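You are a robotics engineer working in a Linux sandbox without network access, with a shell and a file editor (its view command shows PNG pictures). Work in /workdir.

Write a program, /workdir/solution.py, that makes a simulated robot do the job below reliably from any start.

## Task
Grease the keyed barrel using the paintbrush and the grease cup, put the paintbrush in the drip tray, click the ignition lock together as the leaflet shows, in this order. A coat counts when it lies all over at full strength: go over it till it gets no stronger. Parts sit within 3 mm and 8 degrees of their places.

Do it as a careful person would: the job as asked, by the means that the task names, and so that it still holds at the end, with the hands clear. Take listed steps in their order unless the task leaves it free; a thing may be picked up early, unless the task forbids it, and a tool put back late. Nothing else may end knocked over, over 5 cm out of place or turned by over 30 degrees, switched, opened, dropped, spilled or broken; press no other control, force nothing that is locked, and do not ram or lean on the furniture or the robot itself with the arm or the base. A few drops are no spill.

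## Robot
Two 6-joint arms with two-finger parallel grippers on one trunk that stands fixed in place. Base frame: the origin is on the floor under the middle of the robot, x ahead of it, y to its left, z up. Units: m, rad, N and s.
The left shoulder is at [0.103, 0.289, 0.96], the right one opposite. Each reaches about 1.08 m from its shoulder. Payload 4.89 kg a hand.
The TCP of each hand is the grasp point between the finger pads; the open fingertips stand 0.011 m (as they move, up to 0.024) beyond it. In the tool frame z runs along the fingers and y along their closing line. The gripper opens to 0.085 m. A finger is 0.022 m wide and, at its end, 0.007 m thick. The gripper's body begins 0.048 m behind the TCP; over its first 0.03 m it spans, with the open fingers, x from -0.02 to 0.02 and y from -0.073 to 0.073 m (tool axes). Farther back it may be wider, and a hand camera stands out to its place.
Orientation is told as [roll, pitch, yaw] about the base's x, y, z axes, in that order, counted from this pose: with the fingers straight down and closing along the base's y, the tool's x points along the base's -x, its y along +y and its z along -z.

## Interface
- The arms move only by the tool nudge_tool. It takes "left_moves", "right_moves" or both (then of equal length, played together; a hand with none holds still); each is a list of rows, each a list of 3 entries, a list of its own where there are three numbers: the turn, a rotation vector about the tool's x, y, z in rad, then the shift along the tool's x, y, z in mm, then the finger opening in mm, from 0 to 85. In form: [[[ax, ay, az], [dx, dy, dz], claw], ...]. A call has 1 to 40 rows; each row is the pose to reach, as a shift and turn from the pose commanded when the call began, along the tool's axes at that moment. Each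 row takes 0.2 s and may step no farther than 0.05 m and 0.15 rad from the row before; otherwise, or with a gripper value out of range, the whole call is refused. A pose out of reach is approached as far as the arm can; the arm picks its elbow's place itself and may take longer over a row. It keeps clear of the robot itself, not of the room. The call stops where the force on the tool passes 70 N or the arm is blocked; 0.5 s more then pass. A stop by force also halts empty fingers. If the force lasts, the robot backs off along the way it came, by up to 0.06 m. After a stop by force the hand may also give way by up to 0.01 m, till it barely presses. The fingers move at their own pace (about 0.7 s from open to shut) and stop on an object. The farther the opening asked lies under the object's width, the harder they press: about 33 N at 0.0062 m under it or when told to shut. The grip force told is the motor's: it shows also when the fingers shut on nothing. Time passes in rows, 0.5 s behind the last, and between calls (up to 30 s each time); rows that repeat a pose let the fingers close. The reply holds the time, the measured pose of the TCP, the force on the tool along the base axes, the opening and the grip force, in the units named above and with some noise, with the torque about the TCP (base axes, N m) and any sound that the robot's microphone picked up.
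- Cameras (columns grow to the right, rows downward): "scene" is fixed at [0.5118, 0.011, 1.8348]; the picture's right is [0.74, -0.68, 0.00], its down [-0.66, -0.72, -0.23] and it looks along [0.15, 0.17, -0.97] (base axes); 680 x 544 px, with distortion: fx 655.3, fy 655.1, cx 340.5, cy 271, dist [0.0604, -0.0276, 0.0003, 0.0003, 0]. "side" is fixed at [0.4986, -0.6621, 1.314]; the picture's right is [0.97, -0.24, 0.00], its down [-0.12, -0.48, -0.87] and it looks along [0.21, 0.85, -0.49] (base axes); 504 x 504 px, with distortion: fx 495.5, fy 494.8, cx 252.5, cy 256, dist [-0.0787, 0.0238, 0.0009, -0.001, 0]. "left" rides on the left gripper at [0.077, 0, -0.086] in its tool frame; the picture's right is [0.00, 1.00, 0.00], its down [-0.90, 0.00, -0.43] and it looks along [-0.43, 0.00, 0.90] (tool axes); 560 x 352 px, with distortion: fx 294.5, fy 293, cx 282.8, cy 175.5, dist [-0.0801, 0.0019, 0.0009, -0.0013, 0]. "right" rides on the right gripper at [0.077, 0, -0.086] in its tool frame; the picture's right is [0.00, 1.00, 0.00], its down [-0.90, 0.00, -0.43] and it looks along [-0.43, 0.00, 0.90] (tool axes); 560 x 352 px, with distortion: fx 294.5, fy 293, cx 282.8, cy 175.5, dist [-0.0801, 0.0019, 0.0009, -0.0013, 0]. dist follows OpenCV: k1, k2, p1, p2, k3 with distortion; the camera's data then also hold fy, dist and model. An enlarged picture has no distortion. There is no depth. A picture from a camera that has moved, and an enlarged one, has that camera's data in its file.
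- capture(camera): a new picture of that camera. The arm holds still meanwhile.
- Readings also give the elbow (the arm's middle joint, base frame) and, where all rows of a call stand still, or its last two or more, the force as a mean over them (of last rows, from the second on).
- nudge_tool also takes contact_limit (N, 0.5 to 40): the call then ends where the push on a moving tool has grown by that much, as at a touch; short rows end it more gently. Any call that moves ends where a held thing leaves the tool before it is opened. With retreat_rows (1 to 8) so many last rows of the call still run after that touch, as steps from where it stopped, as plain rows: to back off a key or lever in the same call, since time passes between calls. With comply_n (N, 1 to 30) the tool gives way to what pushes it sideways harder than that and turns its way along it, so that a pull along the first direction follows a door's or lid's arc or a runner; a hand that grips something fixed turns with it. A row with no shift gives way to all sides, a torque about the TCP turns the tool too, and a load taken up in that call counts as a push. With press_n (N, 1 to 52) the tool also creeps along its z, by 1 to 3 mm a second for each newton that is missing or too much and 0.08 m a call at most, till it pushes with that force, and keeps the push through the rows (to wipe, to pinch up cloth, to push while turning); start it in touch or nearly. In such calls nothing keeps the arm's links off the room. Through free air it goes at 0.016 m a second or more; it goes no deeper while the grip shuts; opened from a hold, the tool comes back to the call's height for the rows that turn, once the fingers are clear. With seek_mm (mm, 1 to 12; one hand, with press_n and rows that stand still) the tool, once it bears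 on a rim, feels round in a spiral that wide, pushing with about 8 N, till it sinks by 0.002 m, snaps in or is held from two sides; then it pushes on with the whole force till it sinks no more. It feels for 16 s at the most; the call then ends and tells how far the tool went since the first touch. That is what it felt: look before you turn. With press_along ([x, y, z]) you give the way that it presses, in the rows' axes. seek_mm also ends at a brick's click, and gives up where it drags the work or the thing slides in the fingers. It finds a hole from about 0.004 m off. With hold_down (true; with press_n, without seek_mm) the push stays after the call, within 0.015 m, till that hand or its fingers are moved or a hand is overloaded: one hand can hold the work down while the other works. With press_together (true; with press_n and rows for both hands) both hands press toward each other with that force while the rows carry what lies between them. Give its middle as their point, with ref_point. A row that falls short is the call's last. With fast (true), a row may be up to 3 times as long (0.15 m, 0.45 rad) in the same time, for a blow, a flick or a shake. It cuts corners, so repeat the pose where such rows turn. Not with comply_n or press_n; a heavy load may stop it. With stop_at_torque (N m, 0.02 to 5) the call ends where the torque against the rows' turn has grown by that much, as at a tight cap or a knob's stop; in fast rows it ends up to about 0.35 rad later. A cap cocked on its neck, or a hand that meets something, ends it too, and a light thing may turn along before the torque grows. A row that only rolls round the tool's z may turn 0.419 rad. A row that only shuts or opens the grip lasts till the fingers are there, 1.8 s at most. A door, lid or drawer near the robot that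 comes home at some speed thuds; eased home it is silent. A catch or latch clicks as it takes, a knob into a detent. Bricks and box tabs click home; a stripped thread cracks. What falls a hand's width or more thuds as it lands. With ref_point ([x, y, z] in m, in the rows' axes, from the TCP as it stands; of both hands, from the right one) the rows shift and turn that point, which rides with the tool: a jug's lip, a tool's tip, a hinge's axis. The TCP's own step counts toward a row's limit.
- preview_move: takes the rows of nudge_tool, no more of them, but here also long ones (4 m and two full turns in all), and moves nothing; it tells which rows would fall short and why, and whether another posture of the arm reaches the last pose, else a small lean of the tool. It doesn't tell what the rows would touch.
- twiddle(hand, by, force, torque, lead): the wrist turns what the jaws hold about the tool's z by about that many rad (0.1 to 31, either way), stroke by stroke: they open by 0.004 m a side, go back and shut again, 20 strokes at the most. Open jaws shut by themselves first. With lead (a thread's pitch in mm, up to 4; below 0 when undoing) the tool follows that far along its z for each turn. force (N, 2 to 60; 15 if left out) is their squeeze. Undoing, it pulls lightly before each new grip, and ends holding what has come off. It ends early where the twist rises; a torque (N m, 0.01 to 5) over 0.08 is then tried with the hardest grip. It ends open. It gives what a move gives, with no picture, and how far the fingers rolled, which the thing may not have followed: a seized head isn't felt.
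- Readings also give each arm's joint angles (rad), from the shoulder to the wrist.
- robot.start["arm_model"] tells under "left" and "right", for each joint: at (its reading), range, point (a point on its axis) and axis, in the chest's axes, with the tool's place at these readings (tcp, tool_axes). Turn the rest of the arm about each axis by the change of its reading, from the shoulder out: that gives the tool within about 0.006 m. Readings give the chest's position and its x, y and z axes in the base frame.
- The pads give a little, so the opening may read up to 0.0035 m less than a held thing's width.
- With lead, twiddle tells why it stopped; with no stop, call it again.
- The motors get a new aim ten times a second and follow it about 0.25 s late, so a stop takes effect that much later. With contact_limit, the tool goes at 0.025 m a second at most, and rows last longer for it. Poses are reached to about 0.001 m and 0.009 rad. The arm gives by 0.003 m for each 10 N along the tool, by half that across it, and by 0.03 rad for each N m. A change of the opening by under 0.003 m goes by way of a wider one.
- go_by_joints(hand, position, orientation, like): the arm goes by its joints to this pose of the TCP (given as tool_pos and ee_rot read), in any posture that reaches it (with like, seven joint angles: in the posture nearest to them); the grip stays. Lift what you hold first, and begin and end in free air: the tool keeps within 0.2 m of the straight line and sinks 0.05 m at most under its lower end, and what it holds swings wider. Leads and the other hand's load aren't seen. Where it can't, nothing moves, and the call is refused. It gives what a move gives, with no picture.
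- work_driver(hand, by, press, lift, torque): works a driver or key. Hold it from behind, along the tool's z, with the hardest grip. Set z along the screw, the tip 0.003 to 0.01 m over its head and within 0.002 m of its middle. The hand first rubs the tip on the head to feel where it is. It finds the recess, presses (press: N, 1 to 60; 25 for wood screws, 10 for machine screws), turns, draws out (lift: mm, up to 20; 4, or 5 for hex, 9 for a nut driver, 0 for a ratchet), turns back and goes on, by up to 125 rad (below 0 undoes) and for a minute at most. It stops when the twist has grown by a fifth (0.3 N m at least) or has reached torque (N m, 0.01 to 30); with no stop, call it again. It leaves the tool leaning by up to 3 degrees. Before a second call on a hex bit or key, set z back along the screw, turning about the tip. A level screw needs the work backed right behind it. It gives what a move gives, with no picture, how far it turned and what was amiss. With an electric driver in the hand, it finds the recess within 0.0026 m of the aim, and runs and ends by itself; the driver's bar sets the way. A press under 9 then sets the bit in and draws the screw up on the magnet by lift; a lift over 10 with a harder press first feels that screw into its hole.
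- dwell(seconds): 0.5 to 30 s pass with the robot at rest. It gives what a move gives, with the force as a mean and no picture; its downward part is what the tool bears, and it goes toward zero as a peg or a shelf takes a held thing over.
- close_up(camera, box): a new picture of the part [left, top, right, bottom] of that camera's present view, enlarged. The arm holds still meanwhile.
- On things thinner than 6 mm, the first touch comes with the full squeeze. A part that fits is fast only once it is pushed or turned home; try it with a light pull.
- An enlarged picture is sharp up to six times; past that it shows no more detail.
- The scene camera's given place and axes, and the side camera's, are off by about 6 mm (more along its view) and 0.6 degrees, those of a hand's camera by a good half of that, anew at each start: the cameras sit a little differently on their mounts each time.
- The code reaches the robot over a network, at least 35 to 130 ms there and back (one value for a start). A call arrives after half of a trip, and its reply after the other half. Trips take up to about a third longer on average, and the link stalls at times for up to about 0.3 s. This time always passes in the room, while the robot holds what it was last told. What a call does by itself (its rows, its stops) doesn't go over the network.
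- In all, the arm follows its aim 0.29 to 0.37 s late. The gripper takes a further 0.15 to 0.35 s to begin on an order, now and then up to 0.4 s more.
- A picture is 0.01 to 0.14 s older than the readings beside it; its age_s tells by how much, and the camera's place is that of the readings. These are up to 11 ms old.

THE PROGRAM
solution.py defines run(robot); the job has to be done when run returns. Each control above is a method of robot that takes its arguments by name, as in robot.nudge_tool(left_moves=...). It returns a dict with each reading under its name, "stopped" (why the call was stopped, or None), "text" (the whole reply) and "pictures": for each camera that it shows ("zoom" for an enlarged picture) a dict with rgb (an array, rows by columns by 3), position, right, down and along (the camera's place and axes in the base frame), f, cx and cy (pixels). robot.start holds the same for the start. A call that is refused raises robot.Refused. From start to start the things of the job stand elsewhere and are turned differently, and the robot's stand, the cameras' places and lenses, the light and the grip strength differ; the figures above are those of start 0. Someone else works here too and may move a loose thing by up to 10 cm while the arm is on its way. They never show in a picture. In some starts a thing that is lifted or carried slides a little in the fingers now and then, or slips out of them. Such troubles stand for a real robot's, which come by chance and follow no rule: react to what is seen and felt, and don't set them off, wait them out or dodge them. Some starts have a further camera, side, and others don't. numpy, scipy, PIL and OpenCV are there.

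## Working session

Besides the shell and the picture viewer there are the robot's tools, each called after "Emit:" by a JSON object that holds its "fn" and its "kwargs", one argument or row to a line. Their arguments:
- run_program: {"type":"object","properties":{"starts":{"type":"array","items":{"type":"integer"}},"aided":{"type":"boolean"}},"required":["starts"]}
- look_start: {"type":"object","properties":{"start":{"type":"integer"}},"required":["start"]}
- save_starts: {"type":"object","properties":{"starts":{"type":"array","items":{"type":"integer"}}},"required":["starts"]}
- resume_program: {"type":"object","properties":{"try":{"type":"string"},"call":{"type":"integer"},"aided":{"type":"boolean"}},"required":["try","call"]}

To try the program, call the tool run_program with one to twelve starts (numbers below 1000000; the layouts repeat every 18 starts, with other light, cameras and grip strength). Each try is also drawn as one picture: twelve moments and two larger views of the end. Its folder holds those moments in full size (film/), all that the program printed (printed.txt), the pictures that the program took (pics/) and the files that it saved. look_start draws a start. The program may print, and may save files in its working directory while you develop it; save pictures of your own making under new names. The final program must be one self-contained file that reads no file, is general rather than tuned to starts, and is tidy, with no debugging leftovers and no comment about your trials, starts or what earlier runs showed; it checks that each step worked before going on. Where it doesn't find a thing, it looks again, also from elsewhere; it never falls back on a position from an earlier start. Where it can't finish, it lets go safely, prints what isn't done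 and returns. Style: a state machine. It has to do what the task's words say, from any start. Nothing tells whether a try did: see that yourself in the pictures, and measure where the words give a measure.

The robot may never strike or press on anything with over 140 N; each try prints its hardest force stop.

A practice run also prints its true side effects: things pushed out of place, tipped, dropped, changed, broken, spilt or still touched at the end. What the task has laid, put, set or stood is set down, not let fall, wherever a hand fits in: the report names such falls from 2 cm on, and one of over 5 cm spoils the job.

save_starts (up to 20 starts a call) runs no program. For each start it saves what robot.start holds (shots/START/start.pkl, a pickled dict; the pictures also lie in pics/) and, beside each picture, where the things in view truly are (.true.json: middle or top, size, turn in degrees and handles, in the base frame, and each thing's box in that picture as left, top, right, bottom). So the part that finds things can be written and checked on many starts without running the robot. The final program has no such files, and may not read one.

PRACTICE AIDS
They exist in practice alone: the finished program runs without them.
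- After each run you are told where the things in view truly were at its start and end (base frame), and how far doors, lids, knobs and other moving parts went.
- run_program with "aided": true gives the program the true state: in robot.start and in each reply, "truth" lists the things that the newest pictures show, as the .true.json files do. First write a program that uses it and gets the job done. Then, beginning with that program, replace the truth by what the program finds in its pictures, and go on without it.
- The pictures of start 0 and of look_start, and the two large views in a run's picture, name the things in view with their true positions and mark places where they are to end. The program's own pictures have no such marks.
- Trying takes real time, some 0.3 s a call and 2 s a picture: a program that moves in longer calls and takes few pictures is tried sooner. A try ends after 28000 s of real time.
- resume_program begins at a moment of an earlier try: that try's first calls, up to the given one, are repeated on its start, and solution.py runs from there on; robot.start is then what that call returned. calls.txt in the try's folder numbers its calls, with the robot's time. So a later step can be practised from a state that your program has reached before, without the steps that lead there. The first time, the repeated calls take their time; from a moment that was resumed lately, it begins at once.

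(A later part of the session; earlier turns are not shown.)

Emit:
{"fn": "run_program", "kwargs": {
  "starts": [0,1,3,5,11,13,15,16],
  "aided": true
}}

```text
start 0: the program ran to its end; ended at 1666 s after 704 calls; force stops 0; side effects: none; picture: runs/027_start0/film.png
truly, at the start (base frame, m): paintbrush middle [0.641, 0.006, 0.765], turned 90.0 degrees; keyed barrel middle [0.819, 0.29, 0.778], turned 135.0 degrees; grease cup middle [0.761, -0.115, 0.766], turned 47.0 degrees; drip tray top [0.868, -0.007, 0.744], turned -90.0 degrees; switch base middle [0.582, -0.072, 0.752], turned -4.0 degrees; contact rotor middle [0.643, 0.351, 0.749], turned -116.0 degrees; detent ring middle [0.758, 0.38, 0.744], turned 26.0 degrees; ignition housing middle [0.762, 0.227, 0.769], turned 152.0 degrees; face cap middle [0.685, 0.088, 0.745], turned 173.0 degrees
truly, at the end (base frame, m): paintbrush middle [0.871, -0.009, 0.747], turned 91.0 degrees; keyed barrel middle [0.765, 0.083, 0.808], turned -88.0 degrees; grease cup middle [0.761, -0.115, 0.766], turned 47.0 degrees; drip tray top [0.868, -0.007, 0.744], turned -90.0 degrees; switch base middle [0.758, 0.083, 0.762], turned -89.0 degrees; contact rotor middle [0.765, 0.083, 0.773], turned -136.0 degrees; detent ring middle [0.765, 0.083, 0.778], turned -73.0 degrees; ignition housing middle [0.765, 0.083, 0.79], turned 91.0 degrees; face cap middle [0.765, 0.083, 0.808], turned -143.0 degrees
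 295.9 #106 trouble: the keyed barrel slipped out of the left hand
 628.3 #219 trouble: the keyed barrel slipped out of the left hand
 777.3 #284 trouble: the keyed barrel slipped out of the left hand
1024.3 #389 trouble: the keyed barrel slipped out of the left hand
1348.5 #532 trouble: the contact rotor is no longer where it was
1665.5 #704 the job is done cpu 340s calls 704

start 1: the program ran to its end; ended at 972 s after 441 calls; force stops 0; side effects: none; picture: runs/027_start1/film.png
truly, at the start (base frame, m): paintbrush middle [0.741, -0.044, 0.765], turned 90.0 degrees; keyed barrel middle [0.722, 0.118, 0.77], turned -64.0 degrees; grease cup middle [0.834, -0.182, 0.766], turned 36.0 degrees; drip tray top [0.964, -0.053, 0.744], turned -94.0 degrees; switch base middle [0.858, 0.197, 0.76], turned 22.0 degrees; contact rotor middle [0.8, -0.03, 0.749], turned 121.0 degrees; detent ring middle [0.847, 0.081, 0.754], turned -160.0 degrees; ignition housing middle [0.731, 0.273, 0.761], turned 21.0 degrees; face cap middle [0.827, 0.317, 0.745], turned 93.0 degrees
truly, at the end (base frame, m): paintbrush middle [0.968, -0.054, 0.747], turned 86.0 degrees; keyed barrel middle [0.865, 0.033, 0.808], turned 90.0 degrees; grease cup middle [0.834, -0.182, 0.766], turned 36.0 degrees; drip tray top [0.96, -0.053, 0.744], turned -93.0 degrees; switch base middle [0.858, 0.033, 0.762], turned -90.0 degrees; contact rotor middle [0.865, 0.033, 0.773], turned 112.0 degrees; detent ring middle [0.866, 0.034, 0.778], turned -83.0 degrees; ignition housing middle [0.865, 0.033, 0.79], turned 90.0 degrees; face cap middle [0.865, 0.033, 0.808], turned 105.0 degrees
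 279.3 #101 trouble: the keyed barrel slipped out of the left hand
 971.2 #441 the job is done cpu 195s calls 441

start 3: the program ran to its end; ended at 1282 s after 559 calls; force stops 0; side effects: none; picture: runs/027_start3/film.png
truly, at the start (base frame, m): paintbrush middle [0.691, 0.006, 0.765], turned 90.0 degrees; keyed barrel middle [0.933, 0.249, 0.77], turned -116.0 degrees; grease cup middle [0.806, -0.107, 0.766], turned -90.0 degrees; drip tray top [0.918, -0.007, 0.744], turned -90.0 degrees; switch base middle [0.638, -0.019, 0.752], turned -167.0 degrees; contact rotor middle [0.832, -0.057, 0.751], turned -8.0 degrees; detent ring middle [0.639, 0.188, 0.744], turned 150.0 degrees; ignition housing middle [0.659, 0.306, 0.761], turned 52.0 degrees; face cap middle [0.76, 0.106, 0.751], turned -177.0 degrees
truly, at the end (base frame, m): paintbrush middle [0.914, -0.019, 0.747], turned 92.0 degrees; keyed barrel middle [0.816, 0.083, 0.808], turned -88.0 degrees; grease cup middle [0.806, -0.107, 0.766], turned -90.0 degrees; drip tray top [0.912, -0.007, 0.744], turned -90.0 degrees; switch base middle [0.808, 0.083, 0.762], turned -89.0 degrees; contact rotor middle [0.816, 0.084, 0.773], turned 123.0 degrees; detent ring middle [0.816, 0.084, 0.778], turned -23.0 degrees; ignition housing middle [0.816, 0.083, 0.79], turned 92.0 degrees; face cap middle [0.816, 0.083, 0.808], turned -89.0 degrees
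 323.1 #117 trouble: the keyed barrel slipped out of the left hand
 529.1 #197 trouble: there is no room to put down the paintbrush
 671.1 #266 trouble: the switch base slipped out of the left hand
 728.3 #287 trouble: the left hand did not get hold of the switch base
1009.8 #418 trouble: the detent ring slipped out of the left hand
1281.4 #559 the job is done cpu 298s calls 559

start 5: the program ran to its end; ended at 670 s after 296 calls; force stops 0; side effects: none; picture: runs/027_start5/film.png
truly, at the start (base frame, m): paintbrush middle [0.641, -0.094, 0.765], turned 90.0 degrees; keyed barrel middle [0.756, -0.008, 0.764], turned -9.0 degrees; grease cup middle [0.724, -0.212, 0.766], turned -95.0 degrees; drip tray top [0.865, -0.105, 0.744], turned -91.0 degrees; switch base middle [0.733, 0.107, 0.76], turned 58.0 degrees; contact rotor middle [0.792, -0.097, 0.751], turned -1.0 degrees; detent ring middle [0.596, 0.084, 0.744], turned -12.0 degrees; ignition housing middle [0.619, 0.267, 0.761], turned -175.0 degrees; face cap middle [0.884, 0.164, 0.745], turned 9.0 degrees
truly, at the end (base frame, m): paintbrush middle [0.641, -0.094, 0.765], turned 90.0 degrees; keyed barrel middle [0.761, 0.188, 0.755], turned -109.0 degrees; grease cup middle [0.724, -0.212, 0.766], turned -95.0 degrees; drip tray top [0.865, -0.105, 0.744], turned -91.0 degrees; switch base middle [0.733, 0.107, 0.76], turned 58.0 degrees; contact rotor middle [0.792, -0.097, 0.751], turned -1.0 degrees; detent ring middle [0.596, 0.084, 0.744], turned -12.0 degrees; ignition housing middle [0.619, 0.267, 0.761], turned -175.0 degrees; face cap middle [0.884, 0.164, 0.745], turned 9.0 degrees
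 257.9 #95  trouble: the left hand did not get hold of the keyed barrel
 457.6 #187 trouble: the left hand did not get hold of the keyed barrel
 576.7 #244 trouble: the keyed barrel cannot be taken where it lies
 597.7 #254 trouble: the keyed barrel cannot be taken where it lies
 607.9 #262 trouble: the keyed barrel cannot be taken where it lies
 619.6 #270 trouble: the keyed barrel cannot be taken where it lies
 632.8 #278 trouble: the keyed barrel cannot be taken where it lies
 645.2 #286 trouble: the keyed barrel cannot be taken where it lies
 658.2 #294 trouble: the keyed barrel cannot be taken where it lies
 669.5 #296 not done: greasing the barrel; the brush in the drip tray; fitting the switch base; fitting the contact rotor; fitting the detent ring; fitting the ignition housing; fitting the face cap; fitting the keyed barrel cpu 232s calls 296

start 11: the program ran to its end; ended at 2661 s after 1087 calls; force stops 0; side effects: none; picture: runs/027_start11/film.png
truly, at the start (base frame, m): paintbrush middle [0.641, -0.044, 0.765], turned 90.0 degrees; keyed barrel middle [0.834, 0.059, 0.757], turned 161.0 degrees; grease cup middle [0.741, -0.149, 0.766], turned 166.0 degrees; drip tray top [0.867, -0.06, 0.744], turned -92.0 degrees; switch base middle [0.729, 0.353, 0.752], turned 125.0 degrees; contact rotor middle [0.9, 0.173, 0.749], turned -13.0 degrees; detent ring middle [0.649, 0.141, 0.744], turned 4.0 degrees; ignition housing middle [0.688, 0.0, 0.761], turned 81.0 degrees; face cap middle [0.671, 0.223, 0.749], turned -117.0 degrees
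truly, at the end (base frame, m): paintbrush middle [0.881, -0.061, 0.748], turned 84.0 degrees; keyed barrel middle [0.766, 0.034, 0.808], turned -87.0 degrees; grease cup middle [0.741, -0.149, 0.766], turned 166.0 degrees; drip tray top [0.871, -0.059, 0.744], turned -93.0 degrees; switch base middle [0.759, 0.033, 0.762], turned -87.0 degrees; contact rotor middle [0.766, 0.034, 0.773], turned -10.0 degrees; detent ring middle [0.767, 0.034, 0.778], turned -39.0 degrees; ignition housing middle [0.766, 0.034, 0.79], turned 92.0 degrees; face cap middle [0.766, 0.034, 0.808], turned 161.0 degrees
 509.1 #176 trouble: the keyed barrel cannot be taken where it lies
 803.6 #301 trouble: the keyed barrel cannot be taken where it lies
1096.0 #428 trouble: the keyed barrel cannot be taken where it lies
1401.2 #552 trouble: the keyed barrel cannot be taken where it lies
1696.4 #664 trouble: the barrel has swung in the fingers
1967.2 #773 trouble: the keyed barrel slipped out of the left hand
2447.8 #980 trouble: the ignition housing slipped out of the left hand
2660.0 #1087the job is done cpu 577s calls 1087

start 13: the program ran to its end; ended at 982 s after 416 calls; force stops 0; side effects: none; picture: runs/027_start13/film.png
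truly, at the start (base frame, m): paintbrush middle [0.691, -0.144, 0.765], turned 90.0 degrees; keyed barrel middle [0.687, 0.14, 0.77], turned 6.0 degrees; grease cup middle [0.792, -0.237, 0.766], turned -54.0 degrees; drip tray top [0.949, -0.113, 0.744], turned -90.0 degrees; switch base middle [0.794, 0.062, 0.76], turned 11.0 degrees; contact rotor middle [0.648, -0.018, 0.749], turned 83.0 degrees; detent ring middle [0.797, 0.252, 0.744], turned -64.0 degrees; ignition housing middle [0.75, -0.059, 0.766], turned 132.0 degrees; face cap middle [0.633, -0.12, 0.745], turned 49.0 degrees
truly, at the end (base frame, m): paintbrush middle [0.691, -0.15, 0.766], turned 90.0 degrees; keyed barrel middle [0.661, 0.077, 0.747], turned -110.0 degrees; grease cup middle [0.792, -0.237, 0.766], turned -54.0 degrees; drip tray top [0.949, -0.113, 0.744], turned -90.0 degrees; switch base middle [0.794, 0.062, 0.76], turned 11.0 degrees; contact rotor middle [0.648, -0.018, 0.749], turned 83.0 degrees; detent ring middle [0.797, 0.252, 0.744], turned -64.0 degrees; ignition housing middle [0.75, -0.059, 0.766], turned 132.0 degrees; face cap middle [0.633, -0.12, 0.745], turned 49.0 degrees
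 287.1 #106 trouble: the keyed barrel slipped out of the left hand
 593.5 #234 trouble: the keyed barrel slipped out of the left hand
 773.9 #311 trouble: the keyed barrel slipped out of the left hand
 895.3 #368 trouble: the left hand did not get hold of the keyed barrel
 915.2 #381 trouble: the keyed barrel cannot be taken where it lies
 933.4 #390 trouble: the keyed barrel cannot be taken where it lies
 946.4 #398 trouble: the keyed barrel cannot be taken where it lies
 959.1 #406 trouble: the keyed barrel cannot be taken where it lies
 971.8 #414 trouble: the keyed barrel cannot be taken where it lies
 982.0 #416 not done: greasing the barrel; the brush in the drip tray; fitting the switch base; fitting the contact rotor; fitting the detent ring; fitting the ignition housing; fitting the face cap; fitting the keyed barrel cpu 237s calls 416

start 15: the program ran to its end; ended at 871 s after 391 calls; force stops 0; side effects: none; picture: runs/027_start15/film.png
truly, at the start (base frame, m): paintbrush middle [0.591, 0.006, 0.765], turned 90.0 degrees; keyed barrel middle [0.674, 0.126, 0.78], turned 31.0 degrees; grease cup middle [0.706, -0.092, 0.766], turned 34.0 degrees; drip tray top [0.861, 0.029, 0.744], turned -87.0 degrees; switch base middle [0.692, 0.424, 0.752], turned -145.0 degrees; contact rotor middle [0.572, 0.235, 0.749], turned 48.0 degrees; detent ring middle [0.723, 0.352, 0.744], turned -30.0 degrees; ignition housing middle [0.845, 0.254, 0.761], turned -84.0 degrees; face cap middle [0.682, 0.261, 0.753], turned -135.0 degrees
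truly, at the end (base frame, m): paintbrush middle [0.862, 0.027, 0.747], turned 94.0 degrees; keyed barrel middle [0.716, 0.083, 0.808], turned -91.0 degrees; grease cup middle [0.706, -0.092, 0.766], turned 34.0 degrees; drip tray top [0.857, 0.029, 0.744], turned -85.0 degrees; switch base middle [0.709, 0.083, 0.762], turned -90.0 degrees; contact rotor middle [0.716, 0.083, 0.773], turned 32.0 degrees; detent ring middle [0.716, 0.083, 0.778], turned -30.0 degrees; ignition housing middle [0.716, 0.083, 0.79], turned -91.0 degrees; face cap middle [0.716, 0.083, 0.808], turned -93.0 degrees
 663.6 #285 trouble: the ignition housing is no longer where it was
 870.5 #391 the job is done cpu 178s calls 391

start 16: the program ran to its end; ended at 1042 s after 468 calls; force stops 0; side effects: none; picture: runs/027_start16/film.png
truly, at the start (base frame, m): paintbrush middle [0.641, -0.094, 0.765], turned 90.0 degrees; keyed barrel middle [0.586, -0.191, 0.77], turned 143.0 degrees; grease cup middle [0.762, -0.186, 0.766], turned -69.0 degrees; drip tray top [0.882, -0.112, 0.744], turned -90.0 degrees; switch base middle [0.896, 0.167, 0.752], turned 8.0 degrees; contact rotor middle [0.637, 0.118, 0.749], turned -79.0 degrees; detent ring middle [0.581, 0.008, 0.744], turned -166.0 degrees; ignition housing middle [0.834, 0.09, 0.769], turned 37.0 degrees; face cap middle [0.587, 0.106, 0.745], turned 5.0 degrees
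truly, at the end (base frame, m): paintbrush middle [0.883, -0.111, 0.747], turned 91.0 degrees; keyed barrel middle [0.765, -0.017, 0.808], turned -91.0 degrees; grease cup middle [0.762, -0.186, 0.766], turned -69.0 degrees; drip tray top [0.882, -0.111, 0.744], turned -90.0 degrees; switch base middle [0.758, -0.017, 0.762], turned -90.0 degrees; contact rotor middle [0.764, -0.017, 0.773], turned -98.0 degrees; detent ring middle [0.765, -0.016, 0.778], turned -165.0 degrees; ignition housing middle [0.765, -0.017, 0.79], turned 90.0 degrees; face cap middle [0.765, -0.017, 0.808], turned 1.0 degrees
 306.2 #111 trouble: the keyed barrel slipped out of the left hand
1041.2 #468 the job is done cpu 198s calls 468
```

```bash
cd /workdir; mkdir -p data/r27; for s in 0 1 3 5 11 13 15 16; do cp runs/027_start$s/rec.pkl data/r27/rec$s.pkl; cp runs/027_start$s/log.txt data/r27/log$s.txt; done; for s in 0 1 3 13 16 15; do echo == $s; grep -E "weigh|strength|press 1|slipped|left the tool|swung|gripped|spot" data/r27/log$s.txt | awk '$1<640' | grep -v "base\|rotor\|ring\|housing" | sed 's/keyed //; s/; the commanded.*//; s/{.*}//' | cut -c1-150 | head -22; done
```

```text
== 0
 204.3 #70     gripped w=6.6 f=32
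 219.4 #77     gripped w=7.9 f=32
 220.8 #78     spot [-125.4  114.5   62. ]
 249.1 #90     weigh paintbrush [-141.1  100.7   63.9] t90 y-47 s0.53 v2 tool d[-0.4 -0.3 -1.1][-0.  -0.7  0.1] | err[-0.4 -0.7 -0.3] Tt2 Ty43.0
 249.1 #90     weigh barrel [-125.9  115.9   43.1] t0 y111 s0.63 v2 tool d[-1.1  0.4 -0.9][-0.1 -0.  -0. ] | err[-0.2 -0.1  1.3] Tt0 Ty-159.0
 257.1 #94      press 1  [-130.8  110.    61.8] t90 y-46 F[-0.8 -1.6  0.6]
 279.6 #101    weigh paintbrush [-140.1   98.3   62.9] t90 y-47 s0.53 v2 tool d[ 0.3 -0.2 -0.9][-0.  -0.   0.1] | err[-0.6 -1.   0.8] Tt3 Ty43.0
 279.6 #101    weigh barrel [-125.9  115.3   43.4] t0 y-69 s0.60 v2 tool d[ 0.6 -0.1  0. ][ 0.1  0.6 -0. ] | err[-0.1  0.   1.7] Tt0 Ty21.0
 287.3 #105     press 1  [-131.1  110.2   61.8] t90 y-46 F[ 0.2 -1.9  0.2]
 295.9 #106      ~ ['stopped in row 40 (left hand): the held thing left the tool
 295.9 #106  trouble: the barrel slipped out of the left hand
 480.2 #155    gripped w=6.6 f=32
 492.7 #161    weigh barrel [-124.6  130.2    7.8] t0 y180 s0.54 v2 tool d[-0.4 -0.2  0.5][ 0.3  0.  -0.1] | err[ 0.2 -0.8  0.1] Tt0 Ty90.0
 534.3 #181    gripped w=6.5 f=32
 550.3 #189    gripped w=7.5 f=33
 551.9 #190    spot [-125.4  114.5   62. ]
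 580.6 #202    weigh paintbrush [-140.1   98.6   63.4] t90 y-47 s0.51 v2 tool d[-1.6 -0.5 -0.1][ 0.  -0.5  0.4] | err[-0.8 -0.6 -0.4] Tt5 Ty43.0
 580.6 #202    weigh barrel [-126.3  114.8   45.4] t1 y111 s0.56 v2 tool d[ 0.3  0.5 -1.3][-0.5  0.5 -0. ] | err[-0.3  0.1  0.7] Tt1 Ty-159.0
 588.0 #206     press 1  [-129.9  109.7   61.3] t90 y-46 F[-0.4 -0.5  0.6]
 610.6 #213    weigh paintbrush [-140.4   97.8   62.2] t90 y-47 s0.51 v2 tool d[ 0.6 -0.8 -0.5][0.  0.3 0.6] | err[-2.  -1.3 -0. ] Tt6 Ty44.0
 610.6 #213    weigh barrel [-126.3  114.9   43.8] t0 y-69 s0.58 v2 tool d[ 0.2 -0.1  0.1][-0.  -0.2  0. ] | err[-0.5  1.   1. ] Tt1 Ty21.0
 619.4 #218     press 1  [-131.5  109.1   61.8] t90 y-46 F[-2.  -1.5  0.4]
== 1
 206.3 #70     gripped w=6.4 f=40
 222.7 #79     gripped w=8.3 f=41
 224.2 #80     spot [-124.9  115.1   62. ]
 251.8 #92     weigh paintbrush [-141.7  101.1   64.9] t91 y-49 s0.49 v2 tool d[-2.  -1.  -1.4][ 0.  -1.3  0.5] | err[-0.6 -1.1 -0. ] Tt7 Ty41.0
 251.8 #92     weigh barrel [-124.3  114.6   46.8] t0 y108 s0.62 v2 tool d[ 0.9 -0.  -2.9][ 0.3 -0.2  0.1] | err[ 0.5 -1.7  2.3] Tt1 Ty18.0
 259.9 #97      press 1  [-130.2  110.8   62.3] t90 y-49 F[-1.   0.  -0.2]
 279.3 #101      ~ ['stopped in row 20 (left hand): the held thing left the tool
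 279.3 #101  trouble: the barrel slipped out of the left hand
 343.2 #128    gripped w=6.6 f=40
 359.6 #137    gripped w=7.7 f=41
 360.9 #138    spot [-124.9  115.1   62. ]
 387.5 #150    weigh paintbrush [-138.5  102.    64.3] t91 y-50 s0.49 v2 tool d[-2.9 -0.2 -0.8][ 0.1 -0.4  0.7] | err[0.4 2.1 1.7] Tt8 Ty40.0
 387.5 #150    weigh barrel [-125.1  115.8   47.5] t0 y108 s0.64 v2 tool d[ 1.   0.2 -3.2][ 0.   0.1 -0. ] | err[-0.2  0.5  2. ] Tt0 Ty-162.0
 394.8 #154     press 1  [-129.7  110.8   61.8] t90 y-49 F[-0.2 -0.5 -0.6]
 418.2 #161    weigh paintbrush [-143.7   99.4   61.5] t90 y-49 s0.51 v2 tool d[ 2.1 -0.6 -0.7][-0.   0.1 -0.4] | err[-0.6 -1.1  0.6] Tt9 Ty42.0
 418.2 #161    weigh barrel [-124.9  114.6   44. ] t0 y-72 s0.62 v2 tool d[ 0.6 -0.1 -0. ][-0.2  0.3  0. ] | err[-0.  -1.3  2.5] Tt0 Ty18.0
 424.4 #164     press 1  [-130.3  111.1   61. ] t90 y-49 F[-1.4 -0.5  0.1]
 444.3 #171    weigh barrel [-126.5  116.3   42.9] t1 y-52 s0.50 v2 tool d[-1.4  0.2  0.2][-0.2 -0.5  0. ] | err[-0.4  0.1  1.4] Tt1 Ty38.0
 444.3 #172    strength -1 [[64, 55, 42, 43, 47, 62], [54, 47, 40, 41, 41, 51]]
 453.9 #176    weigh barrel [-125.2  115.9   44. ] t0 y128 s0.57 v2 tool d[ 0.6 -0.2  0.2][ 0.2 -0.1  0. ] | err[-0.3  0.9  1.6] Tt0 Ty-142.0
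 453.9 #177    strength 1 [[64, 54, 43, 44, 49, 63], [60, 49, 40, 39, 43, 55]]
 453.9 #177    spot [-124.9  115.1   62. ]
== 3
 201.3 #69     gripped w=6.3 f=26
 218.9 #76     gripped w=7.7 f=27
 220.5 #77     spot [-35.2 129.9  70. ]
 247.1 #89     weigh paintbrush [-51.2 113.6  72. ] t91 y-44 s0.50 v2 tool d[-1.2 -0.9 -1.6][ 0.1 -1.2  0.5] | err[-0.8 -1.6  1. ] Tt3 Ty46.0
 247.1 #89     weigh barrel [-35.8 132.2  54.9] t1 y114 s0.47 v2 tool d[ 2.   0.2 -2. ][-0.4 -0.4 -0. ] | err[-1.2  2.   5.7] Tt1 Ty-156.0
 254.7 #93      press 1  [-40.9 123.2  70. ] t90 y-44 F[-0.6 -0.6  0.4]
 278.4 #100    weigh paintbrush [-48.1 114.1  70.9] t90 y-44 s0.48 v2 tool d[-0.5 -0.3  0.9][-0.   0.1  0.1] | err[ 0.1 -0.   0. ] Tt4 Ty46.0
 278.4 #100    weigh barrel [-37.1 132.1  49. ] t0 y-66 s0.62 v2 tool d[-1.7  0.2  3.1][-0.2  0.1 -0.1] | err[-0.1 -0.1  1.8] Tt1 Ty24.0
 284.9 #103     press 1  [-39.4 124.6  69.9] t90 y-44 F[ 0.5  0.5 -0.3]
 305.3 #110    weigh barrel [-35.7 129.9  51.6] t1 y-46 s0.56 v2 tool d[-0.3 -0.2  1. ][ 0.3  1.1 -0. ] | err[-0.3  0.9  1.4] Tt1 Ty44.0
 305.3 #111    strength -1 [[66, 55, 42, 43, 48, 61], [57, 46, 39, 38, 40, 51]]
 315.1 #115    weigh barrel [-36.2 130.1  52.3] t0 y135 s0.53 v2 tool d[ 1.5 -0.6 -0.7][ 0.1 -0.2  0. ] | err[-0.3  0.1  2.1] Tt0 Ty-135.0
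 315.1 #116    strength 1 [[64, 51, 42, 41, 50, 63], [57, 44, 38, 37, 43, 52]]
 315.1 #116    spot [-35.2 129.9  70. ]
 323.1 #117      ~ ['stopped in row 26 (left hand): the held thing left the tool
 323.1 #117  trouble: the barrel slipped out of the left hand
 409.1 #148    gripped w=6.3 f=26
 426.5 #157    gripped w=6.4 f=26
 428.1 #158    spot [-35.2 129.9  70. ]
 458.1 #170    weigh paintbrush [-47.  117.   67.7] t88 y-44 s0.47 v2 tool d[-1.6 -0.4  1.9][-0.2  2.4  0.5] | err[-1.   0.2  6.1] Tt38 Ty46.0
 458.1 #170    weigh barrel [-35.8 129.6  52.5] t0 y-66 s0.48 v2 tool d[-0.2  0.  -0.6][-0.2  0.4 -0. ] | err[ 0.1 -0.4  2.3] Tt0 Ty-156.0
 468.0 #174     press 1  [-40.2 125.   69.9] t90 y-44 F[ 0.  -0.9 -0.2]
== 13
 196.3 #68     gripped w=6.2 f=32
 213.5 #77     gripped w=7.5 f=32
 214.9 #78     spot [-125.2  144.9   62. ]
 240.3 #90     weigh paintbrush [-143.3  132.7   61.3] t91 y-56 s0.53 v2 tool d[-0.3 -0.1 -1.5][ 0.  -0.7  0.1] | err[-1.2 -0.9  0.8] Tt12 Ty34.0
 240.3 #90     weigh barrel [-125.   144.2   44.3] t0 y101 s0.68 v2 tool d[ 0.5  0.2 -1.5][-0.3  0.2  0. ] | err[-0.2  0.1  1.6] Tt0 Ty12.0
 248.7 #95      press 1  [-131.4  140.8   62.3] t90 y-55 F[-1.5  0.2 -0.3]
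 272.4 #102    weigh paintbrush [-140.5  132.1   61.4] t90 y-56 s0.48 v2 tool d[-0.1 -0.6  1.3][0.  0.2 0.3] | err[-0.9  0.3  0.1] Tt39 Ty34.0
 272.4 #102    weigh barrel [-125.6  143.5   43.4] t1 y-78 s0.64 v2 tool d[-0.1  0.   0.5][-0.   0.6  0.1] | err[ 0.3 -0.   1.7] Tt0 Ty-168.0
 278.9 #105     press 1  [-130.9  140.4   61.8] t90 y-56 F[ 0.4 -1.3 -0.2]
 287.1 #106      ~ ['stopped in row 39 (left hand): the held thing left the tool
 287.1 #106  trouble: the barrel slipped out of the left hand
 362.2 #136    gripped w=12.9 f=31
 377.3 #142    weigh barrel [-125.1  144.2   10. ] t1 y91 s0.50 v2 tool d[-1.9 -1.3 -0.4][-0.5  1.2 -0.8] | err[ 0.4 -1.5  0.3] Tt2 Ty179.0
 450.1 #172    gripped w=6.1 f=31
 463.7 #178    weigh barrel [-126.3  144.7    8.4] t1 y180 s0.57 v2 tool d[ 0.8 -0.2  0.1][-0.   0.9 -0. ] | err[ 0.1 -0.3  0.7] Tt1 Ty90.0
 503.8 #197    gripped w=6.5 f=31
 521.0 #206    gripped w=6.4 f=30
 522.6 #207    spot [-125.2  144.9   62. ]
 550.2 #219    weigh paintbrush [-142.1  135.2   56.7] t87 y-55 s0.48 v2 tool d[1.5 2.7 4.3][-0.1  2.3 -1.2] | err[-0.8  0.2 -0.6] Tt39 Ty34.0
 550.2 #219    weigh barrel [-125.5  143.8   44. ] t1 y102 s0.60 v2 tool d[ 0.3  0.2 -1.5][-0.2  1.   0. ] | err[ 0.3 -0.7  1.3] Tt0 Ty-168.0
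 557.6 #223     press 1  [-130.8  141.5   62.2] t90 y-56 F[-0.8 -1.1  0. ]
 579.5 #230    weigh paintbrush [-143.6  127.5   56.8] t87 y-56 s0.46 v2 tool d[ 5.1 -4.1  1.8][0.2 2.8 0.6] | err[-2.3 -3.7 -1.8] Tt38 Ty33.0
== 16
 201.0 #70     gripped w=6.5 f=34
 221.1 #79     gripped w=7.9 f=35
 222.4 #80     spot [-35. 160.  70.]
 248.0 #92     weigh paintbrush [-47.7 147.3  70.9] t91 y-50 s0.48 v2 tool d[-2.7 -1.2  1. ][ 0.  -0.7  0.4] | err[ 0.  -0.5  0.1] Tt4 Ty40.0
 248.0 #92     weigh barrel [-34.9 161.1  53.7] t0 y108 s0.67 v2 tool d[ 0.1  0.2 -0.6][-0.2  0.6 -0. ] | err[-0.1 -0.2  1.8] Tt0 Ty-162.0
 255.5 #96      press 1  [-40.6 156.2  69.6] t90 y-50 F[ 0.2 -0.1  0.2]
 279.1 #103    weigh paintbrush [-52.9 143.4  71.5] t91 y-50 s0.48 v2 tool d[ 0.2  0.9 -1.3][-0.  -0.6 -0.7] | err[-0.4 -1.3 -0.1] Tt5 Ty40.0
 279.1 #103    weigh barrel [-35.5 160.4  52.1] t0 y-72 s0.67 v2 tool d[-0.   0.1 -0.2][-0.1 -0.1  0. ] | err[-0.5 -0.7  2.2] Tt1 Ty18.0
 285.8 #106     press 1  [-40.5 153.9  69.9] t90 y-50 F[ 0.1  0.  -0.3]
 306.2 #111      ~ ['stopped in row 11 (left hand): the held thing left the tool
 306.2 #111  trouble: the barrel slipped out of the left hand
 373.5 #139    gripped w=6.5 f=34
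 390.2 #148    gripped w=7.4 f=34
 391.5 #149    spot [-35. 160.  70.]
 417.2 #161    weigh paintbrush [-51.3 145.6  69.8] t90 y-50 s0.42 v2 tool d[-0.6 -0.1 -0.6][-0.   0.1 -0. ] | err[-0.8 -1.2  1.5] Tt20 Ty40.0
 417.2 #161    weigh barrel [-35.  160.2  53.5] t1 y108 s0.67 v2 tool d[ 0.4  0.1 -1.1][-0.1  1.  -0. ] | err[-0.1 -0.3  1.6] Tt0 Ty18.0
 427.7 #166     press 1  [-41.  156.   70.9] t90 y-49 F[-1.2  0.   0.6]
 451.4 #173    weigh paintbrush [-49.7 143.   75.1] t90 y-51 s0.39 v2 tool d[-2.3 -2.3 -3.4][-0.  -0.1  1. ] | err[-0.7 -1.   4.7] Tt22 Ty40.0
 451.4 #173    weigh barrel [-35.5 160.2  51.8] t0 y-73 s0.64 v2 tool d[ 0.1  0.1 -0.3][-0.1 -0.2  0. ] | err[ 0.5 -0.   1.8] Tt1 Ty-162.0
 461.2 #177     press 1  [-40.7 156.6  70. ] t90 y-50 F[ 0.7 -0.1  0.1]
 481.5 #184    weigh barrel [-36.3 160.5  51.7] t1 y-53 s0.57 v2 tool d[-1.2  0.2  0.6][-0.5 -0.6  0. ] | err[-0.   0.4  1.8] Tt1 Ty-142.0
 481.5 #185    strength -1 [[67, 57, 46, 45, 48, 61], [62, 51, 42, 41, 44, 54]]
== 15
 196.3 #69     gripped w=6.4 f=40
 212.2 #77     gripped w=8.3 f=41
 213.5 #78     spot [-154.9   55.2   62. ]
 246.9 #92     weigh paintbrush [-173.7   40.9   62.9] t90 y-54 s0.54 v2 tool d[-0.  -0.3 -1.1][ 0.  -0.5  0.3] | err[-1.6 -0.6  1. ] Tt1 Ty36.0
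 246.9 #92     weigh barrel [-155.1   56.2   45.1] t0 y104 s0.60 v2 tool d[ 0.1  0.2 -1.1][-0.  -0.1  0.1] | err[-0.3  0.2  1.6] Tt0 Ty14.0
 255.3 #97      press 1  [-160.8   50.5   61.5] t90 y-54 F[-2.6 -2.9  0. ]
 278.8 #104    weigh paintbrush [-171.7   45.    61.7] t90 y-53 s0.57 v2 tool d[-1.1  1.1  1.4][ 0.1  0.6 -0.6] | err[-1.3 -0.3  0.7] Tt1 Ty37.0
 278.8 #104    weigh barrel [-154.7   55.2   43.5] t1 y-77 s0.66 v2 tool d[0.1 0.  0.3][0.1 0.4 0. ] | err[-0.1 -0.5  1.9] Tt0 Ty-166.0
 285.2 #107     press 1  [-160.3   51.2   62. ] t90 y-54 F[-1.4 -0.5  0.7]
 305.3 #114    weigh barrel [-155.7   55.7   43.4] t1 y-59 s0.59 v2 tool d[-0.7  0.1  0.8][-0.3  0.  -0. ] | err[-0.7  0.9  0.9] Tt1 Ty-148.0
 305.3 #115    strength -1 [[65, 55, 44, 43, 46, 61], [64, 54, 43, 43, 46, 55]]
 314.9 #119    weigh barrel [-155.8   55.4   44.8] t0 y122 s0.54 v2 tool d[ 0.8 -0.3 -0.6][ 0.2 -0.4  0.1] | err[0.1 0.6 1.2] Tt0 Ty32.0
 314.9 #120    strength 1 [[66, 55, 44, 43, 51, 63], [62, 51, 44, 43, 46, 55]]
 314.9 #120    spot [-154.9   55.2   62. ]
 351.0 #133    weigh paintbrush [-172.4   41.9   61.9] t90 y-54 s0.56 v2 tool d[ 0.1  0.  -0.3][ 0.1  0.1 -0.1] | err[-0.9 -0.2  1.7] Tt3 Ty36.0
 351.0 #133    weigh barrel [-156.3   55.3   44.1] t0 y-76 s0.64 v2 tool d[-0.2  0.2 -0.5][-0.1  0.   0. ] | err[-0.5 -0.5  1.5] Tt0 Ty-166.0
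 359.5 #138     press 1  [-160.8   51.4   62.2] t90 y-54 F[-2.  -1.6  1.1]
 381.5 #145    weigh paintbrush [-172.    41.2   61.8] t89 y-55 s0.55 v2 tool d[ 0.2 -1.3  0. ][0.  0.4 0.8] | err[-0.8 -0.1  2. ] Tt3 Ty36.0
 381.5 #145    weigh barrel [-155.4   55.2   43.7] t0 y104 s0.60 v2 tool d[0.  0.  0.2][-0.   0.3  0.1] | err[0.4 0.1 1.1] Tt0 Ty14.0
 388.1 #148     press 1  [-160.3   50.5   61.6] t90 y-54 F[0.  0.7 0.2]
 408.3 #155    weigh barrel [-155.2   55.5   43.6] t0 y122 s0.54 v2 tool d[ 0.4 -0.2 -0.1][ 0.  -0.3  0. ] | err[-0.6  0.7  2. ] Tt1 Ty32.0
 408.3 #156    strength 1 [[65, 53, 44, 44, 52, 63], [61, 51, 43, 42, 46, 55]]
```

```bash
cd /workdir; f(){ grep -v "force on the tool changed\|lined up\|feel .* free\|eased\|scores\| s  [A-Z]" data/r27/log$1.txt | awk -v a=$2 -v b=$3 '$1>a && $1<b' | sed 's/keyed //; s/; the commanded.*//; s/{.*}//; s/ raw.*guess\[[^]]*\]//; s/ F\[.*//' | cut -c1-140; }; f 5 160 600; echo; f 13 775 920
```

```text
 163.2 #61     inspect barrel [-38.8  14.2  28.5] t96 y81 s0.53 | err[0.  0.2 1.6] Tt96 Ty-9.0
 163.2 #61     grip barrel left c3.9 w13.0 a85 z10 lean11 goal [ 24.5 205.1  15.3] t90 y-55
 188.6 #64     refine barrel [-39.   14.3  28.5] t96 y81 s0.56 d[-0.2  0.1 -0. ][0.  0.  0.1] | err[-0.1  0.4  1.6] Tt96 Ty-9.0
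 195.1 #68     gripped w=12.7 f=42
 209.4 #74     weigh barrel [ 24.1 204.6  22.3] t90 y-55 s0.50 v2 tool d[-0.9 -0.1  0.8][-0.3  0.3  0.1] | err[-0.1 -0.4  0.3] Tt90 Ty6.0
 215.5 #78      feel left touched [ 24.6 205.2  15.7] t90 y-55
 215.5 #78      let go left w=12.7
 233.2 #86     inspect barrel [ 24.1 205.1  16.2] t92 y-55 s0.57 | err[-0.   0.1  0.1] Tt94 Ty-171.0
 233.2 #86     grip barrel left c5.2 w13.0 a65 z16 lean27 goal [ 24.5 205.1   7.9] t0 y180
 247.8 #88     refine barrel [ 23.  204.7  16.2] t92 y-55 s0.66 d[-1.1 -0.4  0. ][ 0.1 -0.1  0.4] | err[-1.  -0.4  0. ] Tt94 Ty-171.0
 254.2 #92      let go left w=14.5
 257.9 #95   trouble: the left hand did not get hold of the barrel
 277.5 #108    inspect barrel [ 24.4 204.3  16.7] t93 y-55 s0.58 | err[ 0.1 -0.5  0.4] Tt94 Ty-105.0
 277.5 #108    grip barrel left c3.9 w13.0 a95 z11 lean6 goal [ 24.5 205.1  15.3] t90 y-90
 295.4 #110    refine barrel [ 23.9 204.4  16.6] t93 y-55 s0.60 d[-0.5  0.2 -0. ][ 0.  -0.   0.5] | err[-0.2 -0.6  0.4] Tt94 Ty-105.0
 301.6 #114    gripped w=12.8 f=42
 312.6 #120    weigh barrel [ 24.4 204.4  24.6] t92 y-90 s0.54 v2 tool d[ 0.2 -0.1 -1.7][ 0.7 -1.9  0. ] | err[-1.  -0.8  0.8] Tt91 Ty-104.0
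 318.8 #124     feel left touched [ 24.2 204.7  15.6] t90 y-90
 318.8 #124     let go left w=12.8
 335.8 #132    inspect barrel [ 23.8 203.5  18. ] t94 y-90 s0.58 | err[-0.5  0.6  0.9] Tt94 Ty-110.0
 335.8 #132    grip barrel left c5.9 w13.0 a95 z11 lean14 goal [ 24.5 205.1  15.3] t90 y-90
 354.5 #134    refine barrel [ 23.3 203.   18. ] t94 y-90 s0.61 d[-0.6 -0.6 -0. ][ 0.  -0.1 -0.1] | err[-1.1  0.1  0.9] Tt94 Ty-110.0
 361.8 #139    gripped w=12.9 f=42
 371.6 #145    weigh barrel [ 24.5 205.7  23.4] t90 y-90 s0.58 v2 tool d[-0.1 -0.1 -0.3][ 0.7 -0.2 -0.2] | err[-1.  -0.7  0.5] Tt89 Ty-86.0
 376.8 #148     feel left touched [ 24.7 204.7  15.7] t90 y-90
 376.8 #148     let go left w=12.9
 389.0 #155    inspect barrel [ 24.3 206.4  17.9] t95 y-88 s0.59 | err[ 0.  -0.4  0.5] Tt94 Ty-121.0
 389.0 #155    grip barrel left c4.4 w13.0 a95 z11 lean9 goal [ 24.5 205.1  15.3] t90 y-90
 404.5 #157    refine barrel [ 24.  206.2  18. ] t95 y-88 s0.60 d[-0.3 -0.2  0. ][-0.   0.  -0.2] | err[-0.3 -0.5  0.6] Tt94 Ty-121.0
 412.6 #163    gripped w=12.3 f=42
 419.4 #169    weigh barrel [ 24.6 205.3  23.1] t89 y-90 s0.59 v2 tool d[ 0.1 -0.1 -0.2][ 0.5  0.6 -0.1] | err[-0.8  0.   0.5] Tt88 Ty-81.0
 423.5 #171     feel left touched [ 25.  205.2  15.9] t90 y-90
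 423.5 #171     let go left w=12.3
 435.4 #178    inspect barrel [ 24.7 205.3  18. ] t96 y-90 s0.58 | err[ 0.5  0.1 -0. ] Tt94 Ty-108.0
 435.4 #178    grip barrel left c5.0 w13.0 a65 z16 lean31 goal [ 24.5 205.1   7.9] t0 y180
 447.4 #180    refine barrel [ 24.1 205.1  18. ] t96 y-90 s0.64 d[-0.6 -0.1 -0. ][0.  0.2 0.3] | err[-0.1 -0.2  0.1] Tt94 Ty-108.0
 453.7 #184     let go left w=14.5
 457.6 #187  trouble: the left hand did not get hold of the barrel
 481.9 #201    inspect barrel [ 24.3 204.4  18. ] t94 y-89 s0.58 | err[-0.   0.3  1. ] Tt94 Ty-109.0
 481.9 #201    grip barrel left c5.9 w13.0 a95 z11 lean14 goal [ 24.5 205.1  15.3] t90 y-90
 497.9 #203    refine barrel [ 23.7 203.9  18. ] t94 y-89 s0.61 d[-0.6 -0.5  0. ][-0. -0. -0.] | err[-0.6 -0.1  0.9] Tt94 Ty-109.0
 504.1 #207    gripped w=12.6 f=42
 513.9 #213    weigh barrel [ 24.7 205.1  23.4] t91 y-90 s0.56 v2 tool d[-0.2 -0.  -0.3][ 0.7 -0.6 -0.3] | err[-0.7 -0.2  1.1] Tt90 Ty-88.0
 518.0 #215     feel left touched [ 24.8 205.1  16.1] t90 y-90
 518.0 #215     let go left w=12.6
 529.9 #222    inspect barrel [ 24.1 206.   18.4] t94 y-89 s0.59 | err[-0.3  0.5  1.3] Tt94 Ty-109.0
 529.9 #222    grip barrel left c5.7 w13.0 a95 z11 lean14 goal [ 24.5 205.1  15.3] t90 y-90
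 546.5 #224    refine barrel [ 23.5 205.4  18.4] t94 y-89 s0.61 d[-0.6 -0.6 -0. ][ 0.  -0.1 -0.1] | err[-0.8  0.   1.2] Tt94 Ty-109.0
 553.6 #229    gripped w=12.7 f=42
 560.3 #235    weigh barrel [ 25.2 205.   23.4] t91 y-90 s0.58 v2 tool d[-0.1  0.  -0.1][ 0.6 -0.5 -0.3] | err[-0.2 -0.3  1.1] Tt90 Ty-89.0
 564.7 #237     feel left touched [ 24.6 205.2  15.8] t90 y-90
 564.7 #237     let go left w=12.7
 576.7 #244    inspect barrel [ 24.1 205.8  16.7] t93 y91 s0.59 | err[-0.3  0.4  0.2] Tt94 Ty-109.0
 576.7 #244  trouble: the barrel cannot be taken where it lies
 597.7 #254  trouble: the barrel cannot be taken where it lies

 794.3 #319     feel right touched [-124.8   42.4   26.1] t90 y0
 794.3 #319     let go right w=7.2
 816.0 #333    inspect barrel [-126.2  129.1    9.5] t94 y-109 s0.54 | err[-0.   0.5  0.5] Tt94 Ty-178.0
 816.0 #333    grip barrel left c4.2 w13.0 a95 z11 lean8 goal [-125.2  144.9    7.4] t90 y-90
 829.8 #335    refine barrel [-126.4  128.7    9.5] t94 y-109 s0.56 d[-0.3 -0.3  0. ][0.  0.1 0.1] | err[-0.4  0.1  0.6] Tt94 Ty-178.0
 836.3 #339    gripped w=13.1 f=32
 847.1 #345    weigh barrel [-124.1  144.8   16.8] t92 y-90 s0.54 v2 tool d[-0.1  0.  -0.8][-0.7 -2.4 -0.2] | err[ 0.4 -0.2 -0.4] Tt90 Ty-86
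 853.3 #349     feel left touched [-124.8  145.     7.4] t90 y-90
 853.3 #349     let go left w=13.1
 871.7 #357    inspect barrel [-126.   143.6   10.4] t95 y-92 s0.54 | err[-0.4  0.2  0.7] Tt94 Ty-113.0
 871.7 #357    grip barrel left c5.5 w13.0 a65 z16 lean31 goal [-125.2  144.9   -0. ] t0 y0
 882.7 #359    refine barrel [-126.8  143.2   10.4] t95 y-91 s0.56 d[-0.8 -0.4 -0. ][-0.  -0.1  0.3] | err[-1.2 -0.4  0.6] Tt94 Ty-113.0
 891.4 #365     let go left w=14.5
 895.3 #368  trouble: the left hand did not get hold of the barrel
 915.2 #381    inspect barrel [-125.8  144.1   10.6] t95 y-89 s0.55 | err[-0.3  0.3  1.1] Tt94 Ty-110.0
 915.2 #381  trouble: the barrel cannot be taken where it lies
```

```bash
cd /workdir; f(){ grep -v "force on the tool changed\|lined up\|feel .* free\|eased\|scores\| s  [A-Z]\|refine\|let go" data/r27/log$1.txt | awk -v a=$2 -v b=$3 '$1>a && $1<b' | sed 's/keyed //; s/; the commanded.*//; s/{.*}//; s/ raw.*guess\[[^]]*\]//; s/ F\[.*//' | cut -c1-140; }; f 11 160 520; f 11 1380 1700
```

```text
 175.2 #58     inspect face cap [-93.7 189.8   4.3] t16 y-150 s0.85 | err[-0.4 -0.3  0.6] Tt16 Ty-117.0
 190.5 #63     inspect barrel [40.3 36.3 17. ] t88 y70 s0.50 | err[-0.2  0.1  0.8] Tt88 Ty161.0
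 190.5 #63     grip barrel right c3.7 w13.0 a85 z17 lean5 goal [ -5.5 130.   15.4] t90 y-90
 227.3 #71     gripped w=13.0 f=28
 242.7 #77     weigh barrel [ -4.8 129.5  23.1] t89 y-90 s0.56 v2 tool d[-0.7 -0.1  0.5][-0.3  0.6  0.2] | err[-0.3  0.5  0.5] Tt90 Ty179.0
 247.4 #79      feel right touched [ -5.7 129.7  16.1] t90 y-90
 264.5 #87     inspect barrel [ -6.2 131.   18.3] t95 y-89 s0.58 | err[-0.6 -0.3  0.7] Tt94 Ty116.0
 264.5 #87     grip barrel left c4.7 w13.0 a65 z16 lean30 goal [ -5.5 130.    8. ] t0 y0
 285.0 #93     gripped w=14.4 f=28
 300.0 #99     weigh barrel [ -4.6 129.7  15.3] t1 y0 s0.56 v2 tool d[-0.8 -0.1  0.9][0.1 0.9 0. ] | err[ 0.2  0.1 -0.3] Tt1 Ty100.0
 304.7 #101     feel left touched [ -5.1 129.9   8. ] t0 y-0
 326.9 #109    inspect barrel [  6.7 109.5  17.6] t94 y-33 s0.47 | err[-0.3 -1.2  0.6] Tt94 Ty168.0
 326.9 #109    grip barrel left c5.1 w13.0 a65 z16 lean29 goal [ -5.5 130.    8. ] t0 y0
 355.1 #115    gripped w=14.3 f=29
 368.9 #121    weigh barrel [ -6.1 129.8  15.7] t1 y0 s0.57 v2 tool d[-0.4  0.2  0.3][ 0.2  0.  -0.5] | err[0.1 0.7 0.1] Tt0 Ty100.0
 373.5 #123     feel left touched [ -6.  130.    8.3] t0 y0
 396.5 #131    inspect barrel [-13.4 145.5  16.1] t92 y-64 s0.51 | err[-0.8 -0.5 -0. ] Tt94 Ty-46.0
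 396.5 #131    grip barrel left c3.9 w13.0 a95 z11 lean5 goal [ -5.5 130.   15.4] t90 y-90
 419.2 #137    gripped w=12.8 f=28
 430.3 #143    weigh barrel [ -5.7 129.9  24.2] t91 y-90 s0.51 v2 tool d[ 0.2 -0.1 -0.7][ 0.3 -0.9 -0. ] | err[-0.2 -0.2 -0.2] Tt91 Ty-85.0
 435.0 #145     feel left touched [ -5.5 129.6  15.5] t90 y-90
 453.1 #153    inspect barrel [ -5.8 130.   17.7] t95 y-91 s0.59 | err[-0.2  0.2  0.1] Tt94 Ty-72.0
 453.1 #153    grip barrel left c5.3 w13.0 a95 z11 lean12 goal [ -5.5 130.   15.4] t90 y-90
 474.2 #159    gripped w=12.9 f=28
 484.9 #165    weigh barrel [ -6.  129.3  23.3] t88 y-90 s0.53 v2 tool d[ 0.5 -0.3  0.5][ 0.4  1.6 -0. ] | err[-0.5 -0.5  0.1] Tt88 Ty-99.0
 490.4 #168     feel left touched [ -5.6 129.8  15.2] t90 y-90
 509.1 #176    inspect barrel [ -6.  130.2  18. ] t95 y-91 s0.58 | err[-0.4 -0.   0.4] Tt94 Ty-71.0
 509.1 #176  trouble: the barrel cannot be taken where it lies
1383.5 #544     feel left touched [ -5.6 129.6  15.9] t90 y-90
1401.2 #552    inspect barrel [ -6.1 130.1  18. ] t95 y-90 s0.58 | err[-0.5 -0.1  0.5] Tt94 Ty-71.0
1401.2 #552  trouble: the barrel cannot be taken where it lies
1415.9 #561    grip barrel left c4.7 w13.0 a65 z16 lean30 goal [ -5.5 130.    8. ] t0 y0
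1434.7 #567    gripped w=14.4 f=28
1449.5 #573    weigh barrel [ -5.7 129.   14.7] t1 y0 s0.56 v2 tool d[-1.2  0.   1.1][ 0.1  0.7 -0.4] | err[0.4 0.3 0. ] Tt1 Ty-78.0
1454.8 #576     feel left touched [ -5.3 129.8  10.6] t0 y-0
1476.6 #584    inspect barrel [-16.7 100.8  17.6] t94 y29 s0.49 | err[ 0.1 -0.1  0.8] Tt94 Ty128.0
1476.6 #584    grip barrel left c5.6 w13.0 a65 z16 lean29 goal [ -5.5 130.    8. ] t0 y0
1501.6 #590    gripped w=14.4 f=28
1515.0 #596    weigh barrel [ -5.9 127.9  14.5] t2 y1 s0.57 v2 tool d[-0.7  0.4  2.6][ 0.5  1.3 -0.6] | err[ 0.3 -0.4 -0.2] Tt1 Ty-84.0
1519.6 #598     feel left touched [ -4.8 130.2   8.1] t0 y-0
1541.7 #606    inspect barrel [-12.7 118.3  17.3] t93 y29 s0.50 | err[-0.3 -0.3  0.6] Tt94 Ty52.0
1541.7 #606    grip barrel left c6.1 w22.6 a65 z47 lean29 goal [ -5.5 130.    8. ] t0 y90
1567.6 #612    gripped w=23.6 f=28
1582.1 #618    weigh barrel [ -5.8 130.4  16.1] t0 y90 s0.57 v2 tool d[ 0.2 -0.4 -0.1][-0.   0.4 -0.2] | err[-0.7 -0.6  0.5] Tt1 Ty4.0
1586.9 #620     feel left touched [ -5.5 130.    8.4] t0 y90
1606.4 #628    inspect barrel [ -4.9 130.5   8.2] t0 y94 s0.69 | err[ 0.  -0.6 -0.5] Tt0 Ty4.0
1606.4 #628    grip barrel left c0.1 w6.4 a0 z40 lean0 goal [ -5.5 130.    8. ] t0 y-180
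1622.2 #634    gripped w=6.3 f=27
1623.6 #635    grip paintbrush right c4.4 w8.0 a60 z84 lean30 goal [106.2  37.4  19.5] t90 y-2
1638.0 #641    gripped w=7.5 f=28
1639.5 #642    spot [ -5.5 130.   70. ]
1654.7 #648     feel right touched [ -24.1 -181.5   40.3] t18 y41
1665.5 #654    weigh paintbrush [-21.7 115.9  72.2] t90 y-48 s0.50 v2 tool d[-1.1 -0.7 -0.7][-0.1  0.2  0.2] | err[-1.2 -2.1  0.5] Tt17 Ty42
1665.5 #654    weigh barrel [ -6.5 130.5  53.9] t2 y110 s0.51 v2 tool d[ 0.7 -0.1 -1.7][-0.3 -1.5 -0. ] | err[-0.9  1.1  1.3] Tt0 Ty20.0
1672.4 #657     press 1  [-12.4 124.4  70. ] t90 y-48
1696.4 #664    weigh paintbrush [-21.1 114.7  71.7] t90 y-48 s0.48 v2 tool d[-0.4  0.4 -1. ][ 0.  -0.3 -0.2] | err[-1.1 -1.8  1.7] Tt24 Ty42
1696.4 #664    weigh barrel [ -3.6 122.6  54.3] t13 y-70 s0.40 v2 tool d[ 8.2 -0.2 -2.4][ 0.1 13.4 -0.1] | err[ 2.  -5.1  2.9] Tt27 Ty-160.0
1696.4 #664  trouble: the barrel has swung in the fingers
```

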